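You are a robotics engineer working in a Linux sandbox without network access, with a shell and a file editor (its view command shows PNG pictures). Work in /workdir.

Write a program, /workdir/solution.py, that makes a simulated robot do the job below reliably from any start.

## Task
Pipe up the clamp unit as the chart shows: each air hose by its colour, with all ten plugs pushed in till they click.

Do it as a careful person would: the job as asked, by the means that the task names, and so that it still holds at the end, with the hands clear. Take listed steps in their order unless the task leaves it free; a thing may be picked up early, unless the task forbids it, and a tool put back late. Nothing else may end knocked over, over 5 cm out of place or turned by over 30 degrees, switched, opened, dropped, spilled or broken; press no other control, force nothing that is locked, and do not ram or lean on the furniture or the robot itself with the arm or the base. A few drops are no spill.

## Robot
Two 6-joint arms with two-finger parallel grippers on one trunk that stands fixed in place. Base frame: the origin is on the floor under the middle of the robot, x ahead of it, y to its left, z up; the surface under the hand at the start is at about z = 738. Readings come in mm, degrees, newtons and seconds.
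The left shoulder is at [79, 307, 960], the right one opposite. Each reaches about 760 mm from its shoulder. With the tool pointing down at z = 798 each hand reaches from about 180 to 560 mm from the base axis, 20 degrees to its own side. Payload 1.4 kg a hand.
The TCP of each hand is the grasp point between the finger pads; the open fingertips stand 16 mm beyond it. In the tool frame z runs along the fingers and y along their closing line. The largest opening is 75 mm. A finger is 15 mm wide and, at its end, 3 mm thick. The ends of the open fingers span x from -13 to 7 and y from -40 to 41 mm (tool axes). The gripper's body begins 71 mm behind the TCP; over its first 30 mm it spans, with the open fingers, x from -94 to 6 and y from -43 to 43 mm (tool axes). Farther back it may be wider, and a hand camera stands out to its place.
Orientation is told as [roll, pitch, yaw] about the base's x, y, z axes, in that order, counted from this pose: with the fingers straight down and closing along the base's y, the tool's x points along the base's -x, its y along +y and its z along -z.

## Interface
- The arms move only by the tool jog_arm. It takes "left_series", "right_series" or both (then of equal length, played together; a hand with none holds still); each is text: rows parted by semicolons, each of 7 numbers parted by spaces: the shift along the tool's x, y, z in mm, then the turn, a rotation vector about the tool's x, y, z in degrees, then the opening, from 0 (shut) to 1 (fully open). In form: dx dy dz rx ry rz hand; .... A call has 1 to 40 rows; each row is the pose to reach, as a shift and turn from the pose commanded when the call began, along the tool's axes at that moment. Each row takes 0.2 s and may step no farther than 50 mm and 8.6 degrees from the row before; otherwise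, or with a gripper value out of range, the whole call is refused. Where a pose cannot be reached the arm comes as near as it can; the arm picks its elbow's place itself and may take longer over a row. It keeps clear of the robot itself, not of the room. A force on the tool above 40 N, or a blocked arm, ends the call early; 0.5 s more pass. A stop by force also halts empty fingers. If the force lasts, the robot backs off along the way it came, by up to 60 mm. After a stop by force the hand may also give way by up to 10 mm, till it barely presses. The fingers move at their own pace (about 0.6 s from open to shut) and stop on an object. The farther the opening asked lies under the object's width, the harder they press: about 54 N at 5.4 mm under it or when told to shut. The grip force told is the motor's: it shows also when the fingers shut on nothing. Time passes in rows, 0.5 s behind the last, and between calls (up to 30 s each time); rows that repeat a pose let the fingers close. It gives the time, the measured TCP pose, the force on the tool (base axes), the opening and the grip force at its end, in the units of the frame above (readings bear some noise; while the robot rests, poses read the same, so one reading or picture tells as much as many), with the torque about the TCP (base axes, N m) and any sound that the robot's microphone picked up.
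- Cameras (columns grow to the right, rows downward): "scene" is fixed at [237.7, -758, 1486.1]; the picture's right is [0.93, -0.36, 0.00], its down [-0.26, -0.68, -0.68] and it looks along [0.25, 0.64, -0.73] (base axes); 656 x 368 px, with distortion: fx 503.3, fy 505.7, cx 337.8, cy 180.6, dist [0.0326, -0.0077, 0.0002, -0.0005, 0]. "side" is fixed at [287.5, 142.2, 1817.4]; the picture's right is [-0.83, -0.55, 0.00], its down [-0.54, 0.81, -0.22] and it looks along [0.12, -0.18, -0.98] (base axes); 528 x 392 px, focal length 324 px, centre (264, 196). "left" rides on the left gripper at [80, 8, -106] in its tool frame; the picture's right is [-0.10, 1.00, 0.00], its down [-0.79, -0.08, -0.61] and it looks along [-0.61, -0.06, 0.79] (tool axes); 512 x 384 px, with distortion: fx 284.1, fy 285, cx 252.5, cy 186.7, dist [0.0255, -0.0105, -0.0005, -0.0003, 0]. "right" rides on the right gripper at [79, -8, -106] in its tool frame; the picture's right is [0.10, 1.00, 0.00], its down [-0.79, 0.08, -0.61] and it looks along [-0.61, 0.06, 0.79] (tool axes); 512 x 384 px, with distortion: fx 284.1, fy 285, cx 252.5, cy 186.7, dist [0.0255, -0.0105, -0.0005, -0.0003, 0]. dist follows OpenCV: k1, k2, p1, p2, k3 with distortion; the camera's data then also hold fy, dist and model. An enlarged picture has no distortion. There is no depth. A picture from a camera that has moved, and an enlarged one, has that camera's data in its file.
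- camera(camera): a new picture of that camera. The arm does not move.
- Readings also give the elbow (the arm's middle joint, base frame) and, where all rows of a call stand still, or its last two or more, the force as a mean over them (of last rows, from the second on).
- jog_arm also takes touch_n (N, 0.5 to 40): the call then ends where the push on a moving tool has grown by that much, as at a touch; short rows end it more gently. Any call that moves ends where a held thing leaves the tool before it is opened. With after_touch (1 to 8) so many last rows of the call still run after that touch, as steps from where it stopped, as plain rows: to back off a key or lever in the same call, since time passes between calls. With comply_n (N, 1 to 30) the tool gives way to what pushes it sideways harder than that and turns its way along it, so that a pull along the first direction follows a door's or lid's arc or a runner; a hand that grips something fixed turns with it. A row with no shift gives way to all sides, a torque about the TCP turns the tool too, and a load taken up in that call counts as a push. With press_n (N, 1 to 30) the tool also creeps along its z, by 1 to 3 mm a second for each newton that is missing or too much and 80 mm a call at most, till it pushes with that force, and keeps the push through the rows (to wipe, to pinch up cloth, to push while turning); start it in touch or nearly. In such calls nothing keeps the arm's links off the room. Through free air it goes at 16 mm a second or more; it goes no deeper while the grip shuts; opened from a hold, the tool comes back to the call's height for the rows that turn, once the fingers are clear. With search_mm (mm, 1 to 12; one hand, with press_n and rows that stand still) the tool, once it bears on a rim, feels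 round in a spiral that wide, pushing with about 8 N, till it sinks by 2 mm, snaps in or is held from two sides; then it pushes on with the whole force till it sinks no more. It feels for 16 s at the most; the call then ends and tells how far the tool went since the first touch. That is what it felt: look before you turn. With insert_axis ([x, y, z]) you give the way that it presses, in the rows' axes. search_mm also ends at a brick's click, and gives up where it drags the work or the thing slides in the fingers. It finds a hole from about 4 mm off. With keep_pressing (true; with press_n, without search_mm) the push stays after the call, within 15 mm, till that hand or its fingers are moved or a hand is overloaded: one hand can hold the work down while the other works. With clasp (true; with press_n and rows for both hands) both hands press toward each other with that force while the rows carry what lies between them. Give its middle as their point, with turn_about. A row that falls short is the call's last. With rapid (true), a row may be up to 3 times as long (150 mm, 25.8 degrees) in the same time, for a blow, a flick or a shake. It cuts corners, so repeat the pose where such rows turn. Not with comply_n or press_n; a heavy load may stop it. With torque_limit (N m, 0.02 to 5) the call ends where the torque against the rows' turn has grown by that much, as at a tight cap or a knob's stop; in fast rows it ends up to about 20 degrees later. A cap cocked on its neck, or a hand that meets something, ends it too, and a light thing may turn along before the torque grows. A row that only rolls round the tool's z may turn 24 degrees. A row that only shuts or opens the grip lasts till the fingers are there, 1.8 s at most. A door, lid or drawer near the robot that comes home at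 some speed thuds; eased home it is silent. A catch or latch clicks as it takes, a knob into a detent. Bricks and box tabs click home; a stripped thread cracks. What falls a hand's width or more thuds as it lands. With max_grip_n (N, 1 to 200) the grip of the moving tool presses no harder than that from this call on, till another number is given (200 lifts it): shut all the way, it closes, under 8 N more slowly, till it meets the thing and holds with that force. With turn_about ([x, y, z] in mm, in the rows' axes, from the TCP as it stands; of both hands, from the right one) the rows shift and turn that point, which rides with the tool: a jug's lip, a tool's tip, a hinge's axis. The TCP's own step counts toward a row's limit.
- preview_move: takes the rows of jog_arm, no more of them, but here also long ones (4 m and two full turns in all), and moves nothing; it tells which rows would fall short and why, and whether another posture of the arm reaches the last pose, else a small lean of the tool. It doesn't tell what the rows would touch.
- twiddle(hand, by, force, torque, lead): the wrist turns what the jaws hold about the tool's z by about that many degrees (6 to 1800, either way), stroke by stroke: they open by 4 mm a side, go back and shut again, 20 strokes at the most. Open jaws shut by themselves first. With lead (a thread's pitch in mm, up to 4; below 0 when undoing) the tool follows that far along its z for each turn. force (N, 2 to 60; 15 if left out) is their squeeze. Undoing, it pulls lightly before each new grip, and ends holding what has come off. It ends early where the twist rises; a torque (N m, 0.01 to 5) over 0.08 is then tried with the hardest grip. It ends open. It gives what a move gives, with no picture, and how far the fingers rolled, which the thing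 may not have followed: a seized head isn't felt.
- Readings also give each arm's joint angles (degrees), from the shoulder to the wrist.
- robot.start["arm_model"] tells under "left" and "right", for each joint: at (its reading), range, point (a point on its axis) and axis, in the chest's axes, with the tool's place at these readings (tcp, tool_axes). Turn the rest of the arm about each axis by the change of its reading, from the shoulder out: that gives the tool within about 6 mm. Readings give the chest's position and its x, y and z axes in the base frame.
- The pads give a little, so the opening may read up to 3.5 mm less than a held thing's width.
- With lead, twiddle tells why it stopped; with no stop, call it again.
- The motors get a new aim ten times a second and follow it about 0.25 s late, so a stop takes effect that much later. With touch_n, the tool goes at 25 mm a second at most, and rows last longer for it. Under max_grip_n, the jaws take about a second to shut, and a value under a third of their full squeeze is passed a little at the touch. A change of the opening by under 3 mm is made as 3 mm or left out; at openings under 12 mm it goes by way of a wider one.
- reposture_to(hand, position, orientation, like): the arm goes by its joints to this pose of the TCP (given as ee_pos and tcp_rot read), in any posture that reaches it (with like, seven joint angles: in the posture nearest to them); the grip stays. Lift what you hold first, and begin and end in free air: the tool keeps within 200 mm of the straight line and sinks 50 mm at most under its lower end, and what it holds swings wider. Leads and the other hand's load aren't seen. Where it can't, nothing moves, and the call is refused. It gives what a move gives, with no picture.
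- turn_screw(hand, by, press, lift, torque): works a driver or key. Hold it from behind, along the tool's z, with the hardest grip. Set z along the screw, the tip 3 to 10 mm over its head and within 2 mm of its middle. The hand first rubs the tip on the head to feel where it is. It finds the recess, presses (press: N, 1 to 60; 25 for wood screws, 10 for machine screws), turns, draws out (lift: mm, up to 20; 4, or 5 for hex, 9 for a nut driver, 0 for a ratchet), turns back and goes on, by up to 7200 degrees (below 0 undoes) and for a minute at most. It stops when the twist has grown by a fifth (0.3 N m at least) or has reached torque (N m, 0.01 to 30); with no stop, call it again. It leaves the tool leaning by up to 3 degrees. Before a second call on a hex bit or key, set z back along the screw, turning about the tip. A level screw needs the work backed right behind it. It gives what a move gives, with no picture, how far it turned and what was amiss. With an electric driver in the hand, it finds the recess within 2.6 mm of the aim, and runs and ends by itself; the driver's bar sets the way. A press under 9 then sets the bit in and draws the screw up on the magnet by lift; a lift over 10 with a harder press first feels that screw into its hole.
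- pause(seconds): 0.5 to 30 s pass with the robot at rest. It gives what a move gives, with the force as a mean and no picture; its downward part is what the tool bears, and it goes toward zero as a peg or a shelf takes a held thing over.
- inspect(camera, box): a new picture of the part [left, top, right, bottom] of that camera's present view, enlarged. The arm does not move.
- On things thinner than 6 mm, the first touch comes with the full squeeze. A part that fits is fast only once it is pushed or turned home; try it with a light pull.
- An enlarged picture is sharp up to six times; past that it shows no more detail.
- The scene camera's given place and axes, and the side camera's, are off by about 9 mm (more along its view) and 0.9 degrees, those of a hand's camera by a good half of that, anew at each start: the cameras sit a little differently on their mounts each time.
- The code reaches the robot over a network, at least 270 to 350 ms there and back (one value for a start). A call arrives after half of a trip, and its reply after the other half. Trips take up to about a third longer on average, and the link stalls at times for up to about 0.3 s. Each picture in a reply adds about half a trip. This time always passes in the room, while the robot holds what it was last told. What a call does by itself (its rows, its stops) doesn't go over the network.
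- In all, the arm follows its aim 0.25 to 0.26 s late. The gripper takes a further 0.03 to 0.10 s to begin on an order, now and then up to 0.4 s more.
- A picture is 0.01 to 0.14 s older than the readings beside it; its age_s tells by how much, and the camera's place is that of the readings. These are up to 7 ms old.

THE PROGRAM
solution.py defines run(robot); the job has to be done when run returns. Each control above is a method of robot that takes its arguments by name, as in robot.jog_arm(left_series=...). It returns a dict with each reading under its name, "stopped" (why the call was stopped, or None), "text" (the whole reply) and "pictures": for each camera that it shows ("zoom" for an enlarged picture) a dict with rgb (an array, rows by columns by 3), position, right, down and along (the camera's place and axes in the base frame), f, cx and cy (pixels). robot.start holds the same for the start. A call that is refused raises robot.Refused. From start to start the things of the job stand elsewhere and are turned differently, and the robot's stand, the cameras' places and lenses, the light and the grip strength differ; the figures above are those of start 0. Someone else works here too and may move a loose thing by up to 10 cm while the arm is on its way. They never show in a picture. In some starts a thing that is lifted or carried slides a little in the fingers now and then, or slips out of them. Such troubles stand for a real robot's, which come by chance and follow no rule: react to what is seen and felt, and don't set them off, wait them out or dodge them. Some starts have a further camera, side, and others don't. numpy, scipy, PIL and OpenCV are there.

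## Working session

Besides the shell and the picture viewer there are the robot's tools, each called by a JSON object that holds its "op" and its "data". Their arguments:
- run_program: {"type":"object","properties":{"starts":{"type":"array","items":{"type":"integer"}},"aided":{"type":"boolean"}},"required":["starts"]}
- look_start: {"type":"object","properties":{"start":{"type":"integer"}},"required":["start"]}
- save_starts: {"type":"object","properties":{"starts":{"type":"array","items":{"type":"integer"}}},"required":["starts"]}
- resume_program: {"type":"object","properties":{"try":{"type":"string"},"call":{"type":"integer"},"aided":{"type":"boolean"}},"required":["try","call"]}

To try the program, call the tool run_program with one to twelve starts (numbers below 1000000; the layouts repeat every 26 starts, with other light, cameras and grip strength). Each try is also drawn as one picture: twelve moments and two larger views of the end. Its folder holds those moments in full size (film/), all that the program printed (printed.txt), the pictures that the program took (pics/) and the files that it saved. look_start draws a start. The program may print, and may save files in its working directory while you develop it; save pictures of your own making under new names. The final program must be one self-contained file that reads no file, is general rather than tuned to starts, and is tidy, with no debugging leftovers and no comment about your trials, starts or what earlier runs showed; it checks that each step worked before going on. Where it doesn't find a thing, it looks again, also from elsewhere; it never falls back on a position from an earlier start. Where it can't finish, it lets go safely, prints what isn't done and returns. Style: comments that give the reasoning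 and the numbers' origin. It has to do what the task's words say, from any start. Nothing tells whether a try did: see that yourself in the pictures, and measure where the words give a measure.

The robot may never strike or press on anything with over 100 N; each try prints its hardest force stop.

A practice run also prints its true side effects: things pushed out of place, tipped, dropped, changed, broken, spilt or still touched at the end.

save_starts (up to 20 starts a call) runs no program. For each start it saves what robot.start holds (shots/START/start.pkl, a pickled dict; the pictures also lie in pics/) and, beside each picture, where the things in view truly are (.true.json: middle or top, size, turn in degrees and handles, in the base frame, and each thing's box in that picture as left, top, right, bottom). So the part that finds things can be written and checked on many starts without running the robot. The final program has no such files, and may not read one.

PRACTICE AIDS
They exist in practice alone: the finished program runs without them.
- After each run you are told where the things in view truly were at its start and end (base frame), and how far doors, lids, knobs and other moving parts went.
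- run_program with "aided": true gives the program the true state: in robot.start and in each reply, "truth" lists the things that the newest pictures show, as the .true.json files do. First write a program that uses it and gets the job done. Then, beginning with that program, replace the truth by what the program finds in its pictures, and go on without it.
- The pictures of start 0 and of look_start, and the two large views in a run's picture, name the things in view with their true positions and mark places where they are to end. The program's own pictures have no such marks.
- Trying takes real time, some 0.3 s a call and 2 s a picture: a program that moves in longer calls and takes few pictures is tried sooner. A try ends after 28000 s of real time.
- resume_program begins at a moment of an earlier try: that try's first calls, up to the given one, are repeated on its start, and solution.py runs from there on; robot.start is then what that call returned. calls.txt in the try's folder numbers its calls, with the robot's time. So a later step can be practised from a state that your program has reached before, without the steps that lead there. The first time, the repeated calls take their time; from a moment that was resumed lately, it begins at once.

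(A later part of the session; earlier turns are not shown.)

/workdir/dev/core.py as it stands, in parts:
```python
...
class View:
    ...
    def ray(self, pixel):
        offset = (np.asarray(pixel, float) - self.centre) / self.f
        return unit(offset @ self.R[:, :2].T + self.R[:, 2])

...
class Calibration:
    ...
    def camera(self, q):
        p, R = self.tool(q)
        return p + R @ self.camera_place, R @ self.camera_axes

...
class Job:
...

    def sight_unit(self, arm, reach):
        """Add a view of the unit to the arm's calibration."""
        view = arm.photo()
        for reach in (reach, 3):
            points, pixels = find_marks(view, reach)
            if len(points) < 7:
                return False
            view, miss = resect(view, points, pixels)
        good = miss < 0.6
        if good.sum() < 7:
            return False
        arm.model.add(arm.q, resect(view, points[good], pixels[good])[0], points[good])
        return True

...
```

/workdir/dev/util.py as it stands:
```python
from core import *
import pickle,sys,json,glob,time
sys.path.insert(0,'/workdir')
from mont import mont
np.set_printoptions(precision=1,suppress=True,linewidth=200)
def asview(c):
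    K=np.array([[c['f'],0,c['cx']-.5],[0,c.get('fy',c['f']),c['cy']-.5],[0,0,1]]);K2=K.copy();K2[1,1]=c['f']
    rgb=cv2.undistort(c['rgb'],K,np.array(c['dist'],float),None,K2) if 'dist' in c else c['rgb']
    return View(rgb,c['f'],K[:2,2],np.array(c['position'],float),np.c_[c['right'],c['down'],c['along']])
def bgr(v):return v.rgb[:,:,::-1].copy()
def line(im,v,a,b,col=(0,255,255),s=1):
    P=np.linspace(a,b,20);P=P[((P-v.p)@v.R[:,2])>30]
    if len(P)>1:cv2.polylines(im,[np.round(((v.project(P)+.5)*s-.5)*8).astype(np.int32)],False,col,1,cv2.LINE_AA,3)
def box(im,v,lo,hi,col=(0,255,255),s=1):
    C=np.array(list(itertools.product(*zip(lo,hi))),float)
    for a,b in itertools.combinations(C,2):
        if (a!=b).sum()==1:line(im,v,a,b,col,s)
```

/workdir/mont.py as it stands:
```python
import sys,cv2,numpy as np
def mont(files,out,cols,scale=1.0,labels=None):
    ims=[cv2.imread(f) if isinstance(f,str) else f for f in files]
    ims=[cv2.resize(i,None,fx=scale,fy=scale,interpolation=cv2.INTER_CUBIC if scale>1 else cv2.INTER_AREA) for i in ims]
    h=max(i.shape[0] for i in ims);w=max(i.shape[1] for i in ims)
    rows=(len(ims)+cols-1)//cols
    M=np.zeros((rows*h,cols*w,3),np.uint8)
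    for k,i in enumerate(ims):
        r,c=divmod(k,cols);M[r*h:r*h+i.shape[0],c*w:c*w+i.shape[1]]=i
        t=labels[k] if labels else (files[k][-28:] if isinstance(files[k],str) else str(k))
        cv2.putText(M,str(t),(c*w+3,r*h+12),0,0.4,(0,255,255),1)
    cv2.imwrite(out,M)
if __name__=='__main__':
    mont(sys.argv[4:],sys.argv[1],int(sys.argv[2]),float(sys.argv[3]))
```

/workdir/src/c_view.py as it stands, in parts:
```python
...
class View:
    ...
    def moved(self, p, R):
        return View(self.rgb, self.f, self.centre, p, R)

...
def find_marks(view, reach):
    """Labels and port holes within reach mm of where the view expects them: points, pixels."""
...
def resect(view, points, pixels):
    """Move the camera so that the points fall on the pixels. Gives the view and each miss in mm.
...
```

{"op": "run_program", "data": {"starts": [0], "aided": true}}

```text
start 0: the program ran to its end; ended at 152 s after 91 calls; force stops 0; side effects: none; picture: runs/016_start0/film.png
truly, at the start (base frame, mm): black air hose middle [561.0, -183.0, 742.0]; black hose plug middle [564.0, -17.0, 746.0], turned -11.0 degrees; black hose plug middle [557.0, -349.0, 746.0], turned -14.0 degrees; blue air hose middle [587.0, -89.0, 742.0]; blue hose plug middle [581.0, 77.0, 746.0], turned -7.0 degrees; blue hose plug middle [592.0, -255.0, 746.0], turned -8.0 degrees; red air hose middle [614.0, -315.0, 742.0]; red hose plug middle [622.0, -149.0, 746.0], turned -13.0 degrees; red hose plug middle [604.0, -481.0, 746.0], turned -14.0 degrees; yellow air hose middle [654.0, -103.0, 742.0]; yellow hose plug middle [649.0, 63.0, 746.0], turned -4.0 degrees; yellow hose plug middle [658.0, -269.0, 746.0], turned -7.0 degrees; green air hose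 middle [697.0, -121.0, 742.0]; green hose plug middle [689.0, 45.0, 746.0], turned -7.0 degrees; green hose plug middle [705.0, -287.0, 746.0], turned -11.0 degrees; bronze element middle [523.0, 357.0, 759.0], turned -93.0 degrees
truly, at the end (base frame, mm): black air hose middle [561.0, -183.0, 742.0]; black hose plug middle [564.0, -17.0, 746.0], turned -11.0 degrees; black hose plug middle [557.0, -349.0, 746.0], turned -14.0 degrees; blue air hose middle [587.0, -89.0, 742.0]; blue hose plug middle [581.0, 77.0, 746.0], turned -7.0 degrees; blue hose plug middle [592.0, -255.0, 746.0], turned -8.0 degrees; red air hose middle [614.0, -315.0, 742.0]; red hose plug middle [622.0, -149.0, 746.0], turned -13.0 degrees; red hose plug middle [604.0, -481.0, 746.0], turned -14.0 degrees; yellow air hose middle [654.0, -103.0, 742.0]; yellow hose plug middle [649.0, 63.0, 746.0], turned -4.0 degrees; yellow hose plug middle [658.0, -269.0, 746.0], turned -7.0 degrees; green air hose middle [697.0, -121.0, 742.0]; green hose plug middle [689.0, 45.0, 746.0], turned -7.0 degrees; green hose plug middle [705.0, -287.0, 746.0], turned -11.0 degrees; bronze element middle [523.0, 357.0, 759.0], turned -93.0 degrees
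left 11 [  49.2 -158.3   -7.8    0.1    0.9   -3.    -0.1    1.     0.3    1.3   -0.7    2.     2.9   -4.4    2.6    0.2   -0.4    0. ] [0.0, 0.01, -0.08, -0.71, -0.27, -0.04, 0.0, 0.0, 0.0, 0.67, 0.06, -0.05] 47.7
right 9 [  69.2 -151.6   -4.4    0.2    0.4   -3.     0.1   -0.8    0.1   -2.9    0.6    1.     3.    -4.3    1.3   -0.3   -0.5    0.1] [-0.0, 0.08, 0.07, 0.21, 0.47, 0.15, -0.0, -0.0, 0.0, 0.2, -0.45, 0.18] 120.1
cpu 5 real 113
```

{"op": "run_program", "data": {"starts": [28,33,36,40,43,47,50,39], "aided": true}}

```text
start 28: the program ran to its end; ended at 147 s after 92 calls; force stops 0; side effects: none; picture: runs/017_start28/film.png
truly, at the start (base frame, mm): black air hose middle [375.0, -55.0, 741.0]; black hose plug middle [387.0, 110.0, 745.0], turned -14.0 degrees; black hose plug middle [363.0, -221.0, 745.0], turned -17.0 degrees; blue air hose middle [457.0, 110.0, 741.0]; blue hose plug middle [489.0, 272.0, 745.0], turned -13.0 degrees; blue hose plug middle [414.0, -50.0, 745.0], turned -16.0 degrees; red air hose middle [441.0, 14.0, 744.0]; red hose plug middle [409.0, 176.0, 745.0], turned -73.0 degrees; red hose plug middle [445.0, -151.0, 745.0], turned -8.0 degrees; yellow air hose middle [491.0, 34.0, 741.0]; yellow hose plug middle [497.0, 199.0, 745.0], turned -8.0 degrees; yellow hose plug middle [484.0, -132.0, 745.0], turned -11.0 degrees; green air hose middle [538.0, -72.0, 741.0]; green hose plug middle [528.0, 93.0, 745.0], turned -6.0 degrees; green hose plug middle [549.0, -238.0, 745.0], turned -10.0 degrees; hose chart middle [681.0, 16.0, 870.0], turned -92.0 degrees
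truly, at the end (base frame, mm): black air hose middle [375.0, -55.0, 741.0]; black hose plug middle [387.0, 110.0, 745.0], turned -14.0 degrees; black hose plug middle [363.0, -221.0, 745.0], turned -17.0 degrees; blue air hose middle [457.0, 110.0, 741.0]; blue hose plug middle [489.0, 272.0, 745.0], turned -13.0 degrees; blue hose plug middle [414.0, -50.0, 745.0], turned -16.0 degrees; red air hose middle [441.0, 14.0, 744.0]; red hose plug middle [409.0, 176.0, 745.0], turned -73.0 degrees; red hose plug middle [445.0, -151.0, 745.0], turned -8.0 degrees; yellow air hose middle [491.0, 34.0, 741.0]; yellow hose plug middle [497.0, 199.0, 745.0], turned -8.0 degrees; yellow hose plug middle [484.0, -132.0, 745.0], turned -11.0 degrees; green air hose middle [538.0, -72.0, 741.0]; green hose plug middle [528.0, 93.0, 745.0], turned -6.0 degrees; green hose plug middle [549.0, -238.0, 745.0], turned -10.0 degrees
left 11 [-132.3   20.3    0.4   -0.2    0.8   -4.5   -0.1   -0.2   -0.1    2.4   -1.4   -0.1    2.5    3.1   -4.3   -0.2    0.4   -0. ] [-0.0, 0.06, 0.02, 0.14, 0.03, 0.06, 0.0, -0.0, -0.0, 0.29, 0.23, 0.07] 50.5
right 10 [-113.1   20.    -2.1   -0.1    1.1   -4.    -0.    -0.1   -0.4   -1.6    0.7   -2.3    9.8   -4.4   -3.7   -0.2    0.    -0. ] [-0.0, 0.07, 0.0, 0.04, -0.35, 0.04, -0.0, 0.0, -0.0, 0.25, 0.4, 0.05] 117.4
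cpu 5 real 120

start 33: the program ran to its end; ended at 112 s after 74 calls; force stops 0; side effects: none; picture: runs/017_start33/film.png
truly, at the start (base frame, mm): black air hose middle [458.0, -380.0, 770.0]; black hose plug middle [481.0, -216.0, 773.0], turned -65.0 degrees; black hose plug middle [406.0, -535.0, 758.0], turned -114.0 degrees; blue air hose middle [587.0, -303.0, 756.0]; blue hose plug middle [685.0, -170.0, 757.0], turned -32.0 degrees; blue hose plug middle [526.0, -453.0, 764.0], turned 63.0 degrees; red air hose middle [518.0, -363.0, 767.0]; red hose plug middle [447.0, -229.0, 783.0], turned 40.0 degrees; red hose plug middle [484.0, -508.0, 759.0], turned 148.0 degrees; yellow air hose middle [590.0, -410.0, 754.0]; yellow hose plug middle [691.0, -279.0, 757.0], turned -30.0 degrees; yellow hose plug middle [482.0, -537.0, 757.0], turned -35.0 degrees; green air hose middle [569.0, -480.0, 754.0]; green hose plug middle [685.0, -362.0, 757.0], turned -44.0 degrees; green hose plug middle [453.0, -599.0, 757.0], turned -35.0 degrees
truly, at the end (base frame, mm): black air hose middle [458.0, -380.0, 770.0]; black hose plug middle [481.0, -216.0, 773.0], turned -65.0 degrees; black hose plug middle [406.0, -535.0, 758.0], turned -114.0 degrees; blue air hose middle [587.0, -303.0, 756.0]; blue hose plug middle [685.0, -170.0, 757.0], turned -32.0 degrees; blue hose plug middle [526.0, -453.0, 764.0], turned 63.0 degrees; red air hose middle [518.0, -363.0, 767.0]; red hose plug middle [447.0, -229.0, 783.0], turned 40.0 degrees; red hose plug middle [484.0, -508.0, 759.0], turned 148.0 degrees; yellow air hose middle [590.0, -410.0, 754.0]; yellow hose plug middle [691.0, -279.0, 757.0], turned -30.0 degrees; yellow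 hose plug middle [482.0, -537.0, 757.0], turned -35.0 degrees; green air hose middle [569.0, -480.0, 754.0]; green hose plug middle [685.0, -362.0, 757.0], turned -44.0 degrees; green hose plug middle [453.0, -599.0, 757.0], turned -35.0 degrees
left 0 [0. 0. 0. 0. 0. 0. 0. 0. 0. 0. 0. 0. 0. 0. 0. 0. 0. 0.] [0.0, 0.0, 0.0, 0.0, 0.0, 0.0, 0.0, 0.0, 0.0, 0.0, 0.0, 0.0] 18.6
right 8 [  60.9 -241.7    2.7   -0.6    1.1  -40.3    0.4    1.     0.1   -1.1    1.2   -1.1    3.2   -1.2    4.4    0.3   -0.3   -0. ] [0.0, 0.01, 0.08, 0.1, 0.14, -0.02, 0.0, -0.0, 0.0, 0.12, 0.15, -0.02] 86.4
cpu 4 real 90

start 36: the program ran to its end; ended at 115 s after 76 calls; force stops 1, the hardest at 40 N; side effects: none; picture: runs/017_start36/film.png
truly, at the start (base frame, mm): black air hose middle [434.0, -201.0, 742.0]; black hose plug middle [479.0, -42.0, 746.0], turned -23.0 degrees; black hose plug middle [389.0, -361.0, 746.0], turned 149.0 degrees; blue air hose middle [471.0, -274.0, 742.0]; blue hose plug middle [481.0, -108.0, 746.0], turned -5.0 degrees; blue hose plug middle [463.0, -440.0, 746.0], turned -3.0 degrees; red air hose middle [478.0, -199.0, 747.0]; red hose plug middle [535.0, -45.0, 746.0], turned -18.0 degrees; red hose plug middle [390.0, -337.0, 761.0], turned 95.0 degrees; yellow air hose middle [542.0, -158.0, 742.0]; yellow hose plug middle [573.0, 5.0, 746.0], turned -17.0 degrees; yellow hose plug middle [511.0, -321.0, 746.0], turned -20.0 degrees; green air hose middle [547.0, -315.0, 742.0]; green hose plug middle [582.0, -153.0, 746.0], turned -22.0 degrees; green hose plug middle [512.0, -478.0, 746.0], turned -25.0 degrees; hose chart middle [710.0, -232.0, 870.0], turned -101.0 degrees
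truly, at the end (base frame, mm): black air hose middle [434.0, -201.0, 742.0]; black hose plug middle [479.0, -42.0, 746.0], turned -23.0 degrees; black hose plug middle [389.0, -361.0, 746.0], turned 149.0 degrees; blue air hose middle [471.0, -274.0, 742.0]; blue hose plug middle [481.0, -108.0, 746.0], turned -5.0 degrees; blue hose plug middle [463.0, -440.0, 746.0], turned -3.0 degrees; red air hose middle [478.0, -199.0, 747.0]; red hose plug middle [535.0, -45.0, 746.0], turned -18.0 degrees; red hose plug middle [390.0, -337.0, 761.0], turned 95.0 degrees; yellow air hose middle [542.0, -158.0, 742.0]; yellow hose plug middle [573.0, 5.0, 746.0], turned -17.0 degrees; yellow hose plug middle [511.0, -321.0, 746.0], turned -20.0 degrees; green air hose middle [547.0, -315.0, 742.0]; green hose plug middle [582.0, -153.0, 746.0], turned -22.0 degrees; green hose plug middle [512.0, -478.0, 746.0], turned -25.0 degrees; hose chart middle [710.0, -232.0, 870.0], turned -101.0 degrees
left 0 [0. 0. 0. 0. 0. 0. 0. 0. 0. 0. 0. 0. 0. 0. 0. 0. 0. 0.] [0.0, 0.0, 0.0, 0.0, 0.0, 0.0, 0.0, 0.0, 0.0, 0.0, 0.0, 0.0] 18.3
right 7 [ -70.3 -139.2   -4.9   -0.3    1.6  -14.5    0.    -0.     0.3   -0.6    0.5   -1.7   -2.9   -3.7    6.6    0.2   -0.1    0. ] [0.0, 0.09, 0.06, -0.24, 0.63, 0.33, 0.0, -0.0, 0.0, 0.33, -0.0, 0.46] 88.0
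  !call 75 t=113 jog_arm {'stopped': 'stopped in row 6 (right hand): the force on the tool passed its limit at 40 N (the readings are from after the stop); the commanded pose is now the measured one'}
Traceback (most recent call last):
  File "/workdir/dev/harness.py", line 28, in guard
    try:f(Wrap(robot),keep)
        ~^^^^^^^^^^^^^^^^^^
  File "solution.py", line 20, in main
    job.go(a,q[(angle_between(s,-UP)+.3*abs(q-a.q).max(1)).argmin()]);STATE['tag']='near '+c;a.photo(p,80);PH[-1]['guess']=p
    ~~~~~~^^^^^^^^^^^^^^^^^^^^^^^^^^^^^^^^^^^^^^^^^^^^^^^^^^^^^^^^^^^
  File "/workdir/dev/core.py", line 693, in go
    raise Trouble("the %s arm was stopped on its way" % arm.side)
core.Trouble: the right arm was stopped on its way
cpu 4 real 92

start 40: the program ran to its end; ended at 152 s after 92 calls; force stops 0; side effects: none; picture: runs/017_start40/film.png
truly, at the start (base frame, mm): black air hose middle [594.0, 124.0, 765.0]; black hose plug middle [495.0, 253.0, 759.0], turned -45.0 degrees; black hose plug middle [654.0, -28.0, 754.0], turned -74.0 degrees; blue air hose middle [615.0, 208.0, 750.0]; blue hose plug middle [565.0, 366.0, 753.0], turned 22.0 degrees; blue hose plug middle [652.0, 46.0, 753.0], turned 14.0 degrees; red air hose middle [696.0, 154.0, 753.0]; red hose plug middle [766.0, 301.0, 754.0], turned -122.0 degrees; red hose plug middle [675.0, -8.0, 754.0], turned -101.0 degrees; yellow air hose middle [683.0, 216.0, 750.0]; yellow hose plug middle [643.0, 377.0, 753.0], turned 19.0 degrees; yellow hose plug middle [715.0, 53.0, 753.0], turned 19.0 degrees; green air hose middle [729.0, 33.0, 750.0]; green hose plug middle [752.0, 197.0, 753.0], turned -17.0 degrees; green hose plug middle [706.0, -132.0, 753.0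], turned -21.0 degrees
truly, at the end (base frame, mm): black air hose middle [594.0, 124.0, 765.0]; black hose plug middle [495.0, 253.0, 759.0], turned -45.0 degrees; black hose plug middle [654.0, -28.0, 754.0], turned -74.0 degrees; blue air hose middle [615.0, 208.0, 750.0]; blue hose plug middle [565.0, 366.0, 753.0], turned 22.0 degrees; blue hose plug middle [652.0, 46.0, 753.0], turned 14.0 degrees; red air hose middle [696.0, 154.0, 753.0]; red hose plug middle [766.0, 301.0, 754.0], turned -122.0 degrees; red hose plug middle [675.0, -8.0, 754.0], turned -101.0 degrees; yellow air hose middle [683.0, 216.0, 750.0]; yellow hose plug middle [643.0, 377.0, 753.0], turned 19.0 degrees; yellow hose plug middle [715.0, 53.0, 753.0], turned 19.0 degrees; green air hose middle [729.0, 33.0, 750.0]; green hose plug middle [752.0, 197.0, 753.0], turned -17.0 degrees; green hose plug middle [706.0, -132.0, 753.0], turned -21.0 degrees
left 10 [106.8 133.6   4.3  -0.3   0.8   5.6   0.2  -0.4  -0.4  -0.2  -1.7  -0.6  -4.5  -3.2  -3.    0.1   0.6   0.1] [-0.0, 0.07, 0.09, -0.22, 0.19, 0.1, -0.0, -0.0, -0.0, 0.17, -0.21, 0.12] 53.6
right 8 [118.3 136.5   0.7  -0.5   0.7   6.3  -0.1   0.3  -1.2  -2.3   1.3  -2.    2.4  -4.5  -5.2   0.5   0.3   0. ] [0.0, 0.08, 0.11, -0.01, 1.48, 0.09, 0.0, 0.0, -0.0, 0.54, -0.49, 0.11] 125.6
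cpu 5 real 124

start 43: the program ran to its end; ended at 148 s after 93 calls; force stops 0; side effects: none; picture: runs/017_start43/film.png
truly, at the start (base frame, mm): black air hose middle [448.0, -80.0, 742.0]; black hose plug middle [474.0, 84.0, 745.0], turned -18.0 degrees; black hose plug middle [420.0, -244.0, 745.0], turned -23.0 degrees; blue air hose middle [486.0, 6.0, 742.0]; blue hose plug middle [514.0, 170.0, 745.0], turned 39.0 degrees; blue hose plug middle [458.0, -157.0, 745.0], turned 6.0 degrees; red air hose middle [499.0, -49.0, 743.0]; red hose plug middle [494.0, 117.0, 746.0], turned -86.0 degrees; red hose plug middle [490.0, -214.0, 745.0], turned 6.0 degrees; yellow air hose middle [541.0, 85.0, 742.0]; yellow hose plug middle [542.0, 251.0, 745.0], turned -4.0 degrees; yellow hose plug middle [539.0, -81.0, 745.0], turned -6.0 degrees; green air hose middle [593.0, -64.0, 742.0]; green hose plug middle [625.0, 99.0, 745.0], turned -20.0 degrees; green hose plug middle [562.0, -227.0, 745.0], turned -24.0 degrees; bronze element middle [467.0, 505.0, 759.0], turned -99.0 degrees
truly, at the end (base frame, mm): black air hose middle [448.0, -80.0, 742.0]; black hose plug middle [474.0, 84.0, 745.0], turned -18.0 degrees; black hose plug middle [420.0, -244.0, 745.0], turned -23.0 degrees; blue air hose middle [486.0, 6.0, 742.0]; blue hose plug middle [514.0, 170.0, 745.0], turned 39.0 degrees; blue hose plug middle [458.0, -157.0, 745.0], turned 6.0 degrees; red air hose middle [499.0, -49.0, 743.0]; red hose plug middle [494.0, 117.0, 746.0], turned -86.0 degrees; red hose plug middle [490.0, -214.0, 745.0], turned 6.0 degrees; yellow air hose middle [541.0, 85.0, 742.0]; yellow hose plug middle [542.0, 251.0, 745.0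], turned -4.0 degrees; yellow hose plug middle [539.0, -81.0, 745.0], turned -6.0 degrees; green air hose middle [593.0, -64.0, 742.0]; green hose plug middle [625.0, 99.0, 745.0], turned -20.0 degrees; green hose plug middle [562.0, -227.0, 745.0], turned -24.0 degrees; bronze element middle [467.0, 505.0, 759.0], turned -99.0 degrees
left 9 [-48.2  13.6  -2.   -0.1   0.9  -8.3  -0.1   0.2   0.1  -0.5   1.3   0.6  -4.4  -0.2   3.7   0.3  -0.5  -0. ] [-0.0, 0.04, -0.02, 0.32, -0.11, 0.03, -0.0, 0.0, 0.0, -0.12, 0.04, 0.04] 48.1
right 6 [-50.2   7.7   2.3  -0.    0.7  -8.6   0.   -0.4  -0.4   0.   -0.   -3.3  -3.4  -2.2  -3.5  -0.3  -0.5  -0. ] [-0.0, 0.06, 0.01, -0.23, -0.28, -0.05, -0.0, -0.0, -0.0, 0.43, -0.23, -0.07] 118.1
cpu 4 real 120

start 47: the program ran to its end; ended at 145 s after 87 calls; force stops 0; side effects: none; picture: runs/017_start47/film.png
truly, at the start (base frame, mm): black air hose middle [507.0, -174.0, 737.0]; black hose plug middle [504.0, -8.0, 740.0], turned 11.0 degrees; black hose plug middle [512.0, -340.0, 740.0], turned 17.0 degrees; blue air hose middle [445.0, 182.0, 754.0]; blue hose plug middle [477.0, 342.0, 740.0], turned -6.0 degrees; blue hose plug middle [373.0, 35.0, 761.0], turned 147.0 degrees; red air hose middle [586.0, -166.0, 737.0]; red hose plug middle [582.0, 0.0, 740.0], turned 7.0 degrees; red hose plug middle [591.0, -332.0, 740.0], turned 17.0 degrees; yellow air hose middle [629.0, -115.0, 740.0]; yellow hose plug middle [676.0, 44.0, 740.0], turned -16.0 degrees; yellow hose plug middle [572.0, -272.0, 740.0], turned 161.0 degrees; green air hose middle [649.0, -123.0, 737.0]; green hose plug middle [649.0, 43.0, 740.0], turned -1.0 degrees; green hose plug middle [648.0, -289.0, 740.0],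 turned -1.0 degrees; bronze element middle [432.0, 418.0, 753.0], turned -89.0 degrees
truly, at the end (base frame, mm): black air hose middle [507.0, -174.0, 737.0]; black hose plug middle [504.0, -8.0, 740.0], turned 11.0 degrees; black hose plug middle [512.0, -340.0, 740.0], turned 17.0 degrees; blue air hose middle [445.0, 182.0, 754.0]; blue hose plug middle [477.0, 342.0, 740.0], turned -6.0 degrees; blue hose plug middle [373.0, 35.0, 761.0], turned 147.0 degrees; red air hose middle [586.0, -166.0, 737.0]; red hose plug middle [582.0, 0.0, 740.0], turned 7.0 degrees; red hose plug middle [591.0, -332.0, 740.0], turned 17.0 degrees; yellow air hose middle [629.0, -115.0, 740.0]; yellow hose plug middle [676.0, 44.0, 740.0], turned -16.0 degrees; yellow hose plug middle [572.0, -272.0, 740.0], turned 161.0 degrees; green air hose middle [649.0, -123.0, 737.0]; green hose plug middle [649.0, 43.0, 740.0], turned -1.0 degrees; green hose plug middle [648.0, -289.0, 740.0], turned -1.0 degrees; bronze element middle [432.0, 418.0, 753.0], turned -89.0 degrees
left 9 [  9.2 -98.5 -11.1  -0.    0.5   1.3  -0.    0.9  -0.3  -2.1   0.2   0.6   2.9  -2.6 -10.4   0.1   0.1   0. ] [-0.0, -0.05, 0.18, -0.36, 0.48, -0.29, -0.0, 0.0, -0.0, 0.3, -0.22, -0.39] 48.0
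right 9 [  7.4 -98.7  -4.2   0.1   0.3   1.3   0.   -0.9  -0.3   0.1  -0.2  -1.2  -2.9   1.    6.8   0.1  -0.7  -0. ] [0.0, 0.07, 0.01, -0.07, -0.8, -0.1, -0.0, -0.0, -0.0, 0.36, 0.18, -0.12] 118.3
cpu 5 real 117

start 50: the program ran to its end; ended at 149 s after 92 calls; force stops 0; side effects: none; picture: runs/017_start50/film.png
truly, at the start (base frame, mm): black air hose middle [671.0, 59.0, 766.0]; black hose plug middle [789.0, 32.0, 841.0], turned 1.0 degrees; black hose plug middle [531.0, -7.0, 742.0], turned -98.0 degrees; blue air hose middle [559.0, 165.0, 739.0]; blue hose plug middle [490.0, 317.0, 738.0], turned -64.0 degrees; blue hose plug middle [632.0, 16.0, 740.0], turned -66.0 degrees; red air hose middle [587.0, -86.0, 734.0]; red hose plug middle [623.0, 76.0, 738.0], turned 77.0 degrees; red hose plug middle [551.0, -248.0, 738.0], turned -2.0 degrees; yellow air hose middle [662.0, 52.0, 735.0]; yellow hose plug middle [666.0, 218.0, 738.0], turned -7.0 degrees; yellow hose plug middle [657.0, -114.0, 738.0], turned -9.0 degrees; green air hose middle [689.0, -97.0, 735.0]; green hose plug middle [697.0, 69.0, 738.0], turned -12.0 degrees; green hose plug middle [681.0, -263.0, 738.0], turned -16.0 degrees
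truly, at the end (base frame, mm): black air hose middle [671.0, 59.0, 766.0]; black hose plug middle [789.0, 32.0, 841.0], turned 1.0 degrees; black hose plug middle [531.0, -7.0, 742.0], turned -98.0 degrees; blue air hose middle [559.0, 165.0, 739.0]; blue hose plug middle [490.0, 317.0, 738.0], turned -64.0 degrees; blue hose plug middle [632.0, 16.0, 740.0], turned -66.0 degrees; red air hose middle [587.0, -86.0, 734.0]; red hose plug middle [623.0, 76.0, 738.0], turned 77.0 degrees; red hose plug middle [551.0, -248.0, 738.0], turned -2.0 degrees; yellow air hose middle [662.0, 52.0, 735.0]; yellow hose plug middle [666.0, 218.0, 738.0], turned -7.0 degrees; yellow hose plug middle [657.0, -114.0, 738.0], turned -9.0 degrees; green air hose middle [689.0, -97.0, 735.0]; green hose plug middle [697.0, 69.0, 738.0], turned -12.0 degrees; green hose plug middle [681.0, -263.0, 738.0], turned -16.0 degrees; bronze element middle [505.0, 500.0, 751.0], turned -91.0 degrees
left 9 [ 57.6 -10.6 -11.6  -0.2   0.6  -1.2   0.    0.1   0.7  -1.4   0.7  -2.3   1.3  -1.9   2.3   0.3  -0.1   0.1] [-0.0, 0.01, -0.14, -1.2, 0.67, -0.1, -0.0, 0.0, 0.0, 0.81, -0.37, -0.12] 49.6
right 10 [ 33.1 -11.1 -11.4  -0.5   1.3  -1.2  -0.1  -0.   -0.6   3.   -1.6   0.3  -0.8  -2.4   2.7   0.1   0.1   0. ] [-0.0, 0.05, 0.27, -0.39, 0.66, -0.0, -0.0, -0.0, -0.0, 0.4, 0.15, 0.0] 125.5
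cpu 4 real 122

start 39: the program ran to its end; ended at 114 s after 78 calls; force stops 0; side effects: none; picture: runs/017_start39/film.png
truly, at the start (base frame, mm): black air hose middle [508.0, -298.0, 743.0]; black hose plug middle [546.0, -136.0, 746.0], turned -23.0 degrees; black hose plug middle [469.0, -459.0, 746.0], turned -27.0 degrees; blue air hose middle [560.0, -180.0, 743.0]; blue hose plug middle [584.0, -15.0, 746.0], turned -17.0 degrees; blue hose plug middle [536.0, -344.0, 746.0], turned -18.0 degrees; red air hose middle [599.0, -318.0, 743.0]; red hose plug middle [622.0, -154.0, 746.0], turned -18.0 degrees; red hose plug middle [575.0, -483.0, 746.0], turned -19.0 degrees; yellow air hose middle [657.0, -220.0, 743.0]; yellow hose plug middle [695.0, -58.0, 746.0], turned -8.0 degrees; yellow hose plug middle [620.0, -382.0, 746.0], turned 0.0 degrees; green air hose middle [657.0, -302.0, 743.0]; green hose plug middle [705.0, -144.0, 746.0], turned -16.0 degrees; green hose plug middle [620.0, -464.0, 746.0], turned -10.0 degrees; bronze element middle [581.0, 264.0, 759.0], turned -103.0 degrees
truly, at the end (base frame, mm): black air hose middle [508.0, -298.0, 743.0]; black hose plug middle [546.0, -136.0, 746.0], turned -23.0 degrees; black hose plug middle [469.0, -459.0, 746.0], turned -27.0 degrees; blue air hose middle [560.0, -180.0, 743.0]; blue hose plug middle [584.0, -15.0, 746.0], turned -17.0 degrees; blue hose plug middle [536.0, -344.0, 746.0], turned -18.0 degrees; red air hose middle [599.0, -318.0, 743.0]; red hose plug middle [622.0, -154.0, 746.0], turned -18.0 degrees; red hose plug middle [575.0, -483.0, 746.0], turned -19.0 degrees; yellow air hose middle [657.0, -220.0, 743.0]; yellow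 hose plug middle [695.0, -58.0, 746.0], turned -8.0 degrees; yellow hose plug middle [620.0, -382.0, 746.0], turned 0.0 degrees; green air hose middle [657.0, -302.0, 743.0]; green hose plug middle [705.0, -144.0, 746.0], turned -16.0 degrees; green hose plug middle [620.0, -464.0, 746.0], turned -10.0 degrees; bronze element middle [581.0, 264.0, 759.0], turned -103.0 degrees
left 0 [0. 0. 0. 0. 0. 0. 0. 0. 0. 0. 0. 0. 0. 0. 0. 0. 0. 0.] [0.0, 0.0, 0.0, 0.0, 0.0, 0.0, 0.0, 0.0, 0.0, 0.0, 0.0, 0.0] 17.6
right 10 [   6.  -222.1    1.1   -0.6    0.5  -13.4    0.2   -0.5    0.1    4.     1.2   -0.5    5.8   -3.3   -4.7    0.3   -0.5    0. ] [0.0, 0.06, 0.1, 0.08, 0.56, -0.12, -0.0, -0.0, 0.0, 0.08, 0.0, -0.15] 84.5
cpu 5 real 89
```

```bash
cd /workdir/dev && cat >> util.py <<'E'
def load(run):return pickle.load(open(glob.glob(f'/workdir/runs/{run}/log.pkl')[0],'rb'))
def runs(pat):return [p.split('/')[-1] for p in sorted(glob.glob('/workdir/runs/'+pat))]
def reposed(ph,keep):return ph['view'].moved(*keep[ph['side']].camera(ph['q']))
E
cat > t_cal.py <<'E'
from util import *
np.set_printoptions(precision=2)
D=[]
for r in runs('01[67]*'):
    PH,K=load(r)
    for side in K:
        if not K[side].sightings:continue
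        out=[]
        for ph in PH:
            if ph['side']==side and ph['tag'] in('sight_unit','survey'):
                v=reposed(ph,K);P,U=find_marks(v,5)
                if len(P)<6:out.append('%d:-'%len(P));continue
                w,m=resect(v,P,U);P,U=find_marks(w,3);w,m=resect(w,P,U);out.append('%d/%d:%.2f'%((m<.6).sum(),len(P),np.median(m)))
                D.append((r,side,ph['q'],w.moved(w.p,w.R),P,U,m));D[-1][3].rgb=None
        print(r,side,*out)
pickle.dump(D,open('cal.pkl','wb'))
import collections
E=collections.defaultdict(list)
for r,s,q,w,P,U,m in D:
    d=w.ray(U);X=w.p+d*((P[:,2]-w.p[2])/d[:,2])[:,None]
    for p,x in zip(P,X):E[tuple(p)].append((x-p)[:2])
for k in sorted(E):print(np.array(k),len(E[k]),np.median(E[k],0),np.percentile(abs(E[k]-np.median(E[k],0)),[68,95],axis=0).ravel())
E
python3 t_cal.py; cd ..; python3 mont.py v/a.png 3 1 runs/017_start36/film/1[01]* runs/017_start33/film/00*
```

```text
016_start0 left 12/12:0.07 13/13:0.09 12/13:0.25 10/10:0.04 11/11:0.04 12/12:0.03 8/8:0.03 8/8:0.13 9/9:0.14 6/6:0.05 1:-
016_start0 right 9/9:0.09 6/6:0.04 10/10:0.07 11/11:0.08 10/10:0.06 5:- 10/10:0.02 9/9:0.19 11/11:0.12 11/11:0.05 1:-
017_start28 left 7/7:0.03 8/8:0.05 12/12:0.06 17/18:0.13 8/8:0.09 8/8:0.11 12/12:0.07 17/17:0.06 11/11:0.06 18/18:0.06 0:-
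017_start28 right 11/11:0.06 5:- 13/13:0.11 17/18:0.11 8/8:0.09 7/7:0.08 9/9:0.07 15/16:0.14 13/15:0.25 15/16:0.11 0:-
017_start33 right 14/14:0.14 8/8:0.10 12/12:0.17 15/15:0.17 13/13:0.07 15/15:0.06 12/12:0.08 6/6:0.15 11/12:0.22 5:- 10/10:0.09
017_start36 right 8/10:0.41 3:- 5:- 4:- 3:- 8/8:0.07 10/10:0.04 15/16:0.18 13/14:0.16 19/19:0.08 1:-
017_start39 right 8/8:0.05 16/16:0.04 13/13:0.08 7/9:0.26 8/8:0.07 9/9:0.09 13/13:0.13 8/8:0.07 6/6:0.13 11/11:0.08 6/6:0.17
017_start40 left 19/19:0.09 15/15:0.06 11/13:0.24 7/7:0.08 15/15:0.08 15/15:0.08 16/16:0.10 10/10:0.16 12/13:0.17 8/8:0.06 1:-
017_start40 right 8/8:0.08 11/11:0.08 15/15:0.08 15/15:0.10 16/16:0.09 14/14:0.11 0:- 0:- 12/12:0.08 0:- 0:-
017_start43 left 7/7:0.13 10/10:0.11 10/12:0.18 11/11:0.08 12/12:0.07 15/15:0.10 8/8:0.14 9/9:0.07 7/7:0.13 14/14:0.11 1:-
017_start43 right 5:- 11/11:0.10 3:- 5:- 6/6:0.04 3:- 8/8:0.25 9/9:0.08 16/17:0.15 16/16:0.16 0:-
017_start47 left 16/16:0.08 6/6:0.03 10/11:0.10 9/9:0.04 7/7:0.05 13/13:0.09 13/13:0.04 17/17:0.09 9/9:0.06 2:- 3:-
017_start47 right 8/8:0.07 5:- 8/8:0.06 13/13:0.06 6/6:0.14 10/10:0.04 7/7:0.06 14/15:0.17 9/9:0.10 16/16:0.04 1:-
017_start50 left 11/11:0.09 9/9:0.06 7/8:0.17 3:- 6/6:0.02 12/12:0.07 12/12:0.09 9/9:0.16 14/14:0.09 14/14:0.05 0:-
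017_start50 right 10/10:0.11 14/14:0.08 16/16:0.09 13/13:0.12 9/9:0.09 8/8:0.12 10/10:0.06 13/13:0.06 15/15:0.08 6/6:0.06 1:-
[-27.  -92.   25.1] 50 [0. 0.] [0.1  0.05 0.16 0.19]
[-27.  -46.   25.1] 59 [-0.02  0.01] [0.08 0.07 0.2  0.21]
[-27.    0.   25.1] 60 [0.03 0.04] [0.11 0.05 0.27 0.2 ]
[-27.   46.   25.1] 61 [ 0.02 -0.01] [0.07 0.06 0.45 0.17]
[-27.   92.   25.1] 64 [-0.   -0.01] [0.1  0.06 0.36 0.24]
[  0.  -92.   38.3] 92 [0. 0.] [0.07 0.05 0.21 0.18]
[  0.  -46.   38.3] 106 [0.01 0.01] [0.07 0.06 0.17 0.19]
[ 0.   0.  38.3] 107 [ 0.01 -0.  ] [0.08 0.05 0.19 0.17]
[ 0.  46.  38.3] 101 [ 0.   -0.01] [0.07 0.06 0.16 0.14]
[ 0.  92.  38.3] 96 [ 0.01 -0.02] [0.07 0.05 0.24 0.26]
[  17.  -195.     4.1] 40 [ 0.06 -0.05] [0.08 0.12 0.2  0.34]
[ 17.  195.    4.1] 46 [0.04 0.05] [0.07 0.08 0.24 0.68]
[  52.5 -235.    25.1] 37 [-0.08  0.03] [0.06 0.07 0.18 0.16]
[  52.5 -135.    25.1] 81 [-0.08  0.01] [0.06 0.05 0.18 0.13]
[ 52.5 135.   25.1] 94 [-0.1  -0.01] [0.1  0.07 0.32 0.43]
[ 52.5 235.   25.1] 46 [-0.1  -0.09] [0.08 0.1  0.3  0.29]
[64.5 35.  25.1] 81 [-0.05  0.  ] [0.05 0.06 0.15 0.14]
[  75.  -235.    38.3] 39 [ 0.04 -0.03] [0.06 0.06 0.16 0.26]
[  75.  -135.    38.3] 69 [ 0.05 -0.02] [0.07 0.05 0.2  0.15]
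[ 75.  135.   38.3] 79 [0.07 0.03] [0.09 0.08 0.19 0.27]
[ 75.  235.   38.3] 41 [0.07 0.03] [0.07 0.09 0.37 0.21]
[87.  35.  38.3] 69 [0.03 0.02] [0.08 0.1  0.27 0.2 ]
```

View /workdir/v/a.png

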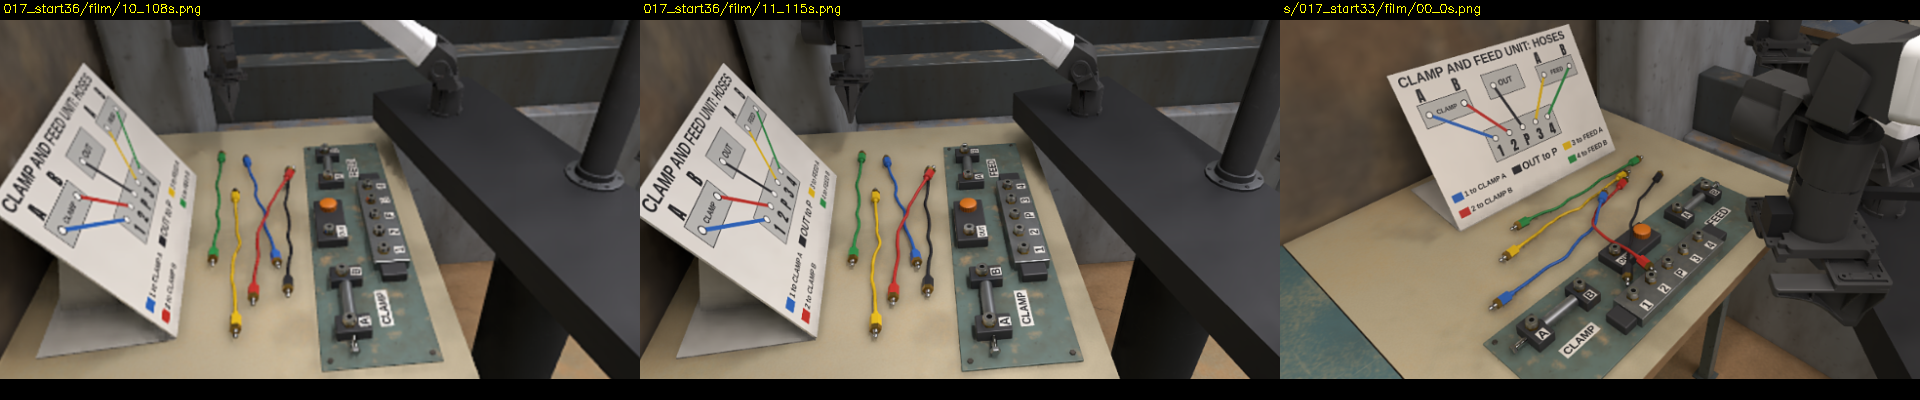

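{"op": "save_starts", "data": {"starts": [100,101,102,103,104,105,106,107,108,109,110,111,112,113,114,115,116,117,118,119]}}

```text
shots/100: start.pkl, pics/000_scene.true.json, pics/000_right.true.json, pics/000_left.true.json, pics/000_side.true.json
shots/101: start.pkl, pics/000_scene.true.json, pics/000_right.true.json, pics/000_left.true.json, pics/000_side.true.json
shots/102: start.pkl, pics/000_scene.true.json, pics/000_right.true.json, pics/000_left.true.json, pics/000_side.true.json
shots/103: start.pkl, pics/000_scene.true.json, pics/000_right.true.json, pics/000_left.true.json, pics/000_side.true.json
shots/104: start.pkl, pics/000_scene.true.json, pics/000_right.true.json, pics/000_left.true.json, pics/000_side.true.json
shots/105: start.pkl, pics/000_scene.true.json, pics/000_right.true.json, pics/000_left.true.json, pics/000_side.true.json
shots/106: start.pkl, pics/000_scene.true.json, pics/000_right.true.json, pics/000_left.true.json, pics/000_side.true.json
shots/107: start.pkl, pics/000_scene.true.json, pics/000_right.true.json, pics/000_left.true.json, pics/000_side.true.json
shots/108: start.pkl, pics/000_scene.true.json, pics/000_right.true.json, pics/000_left.true.json, pics/000_side.true.json
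shots/109: start.pkl, pics/000_scene.true.json, pics/000_right.true.json, pics/000_left.true.json, pics/000_side.true.json
shots/110: start.pkl, pics/000_scene.true.json, pics/000_right.true.json, pics/000_left.true.json, pics/000_side.true.json
shots/111: start.pkl, pics/000_scene.true.json, pics/000_right.true.json, pics/000_left.true.json, pics/000_side.true.json
shots/112: start.pkl, pics/000_scene.true.json, pics/000_right.true.json, pics/000_left.true.json, pics/000_side.true.json
shots/113: start.pkl, pics/000_scene.true.json, pics/000_right.true.json, pics/000_left.true.json, pics/000_side.true.json
shots/114: start.pkl, pics/000_scene.true.json, pics/000_right.true.json, pics/000_left.true.json, pics/000_side.true.json
shots/115: start.pkl, pics/000_scene.true.json, pics/000_right.true.json, pics/000_left.true.json, pics/000_side.true.json
shots/116: start.pkl, pics/000_scene.true.json, pics/000_right.true.json, pics/000_left.true.json, pics/000_side.true.json
shots/117: start.pkl, pics/000_scene.true.json, pics/000_right.true.json, pics/000_left.true.json, pics/000_side.true.json
shots/118: start.pkl, pics/000_scene.true.json, pics/000_right.true.json, pics/000_left.true.json, pics/000_side.true.json
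shots/119: start.pkl, pics/000_scene.true.json, pics/000_right.true.json, pics/000_left.true.json, pics/000_side.true.json
```

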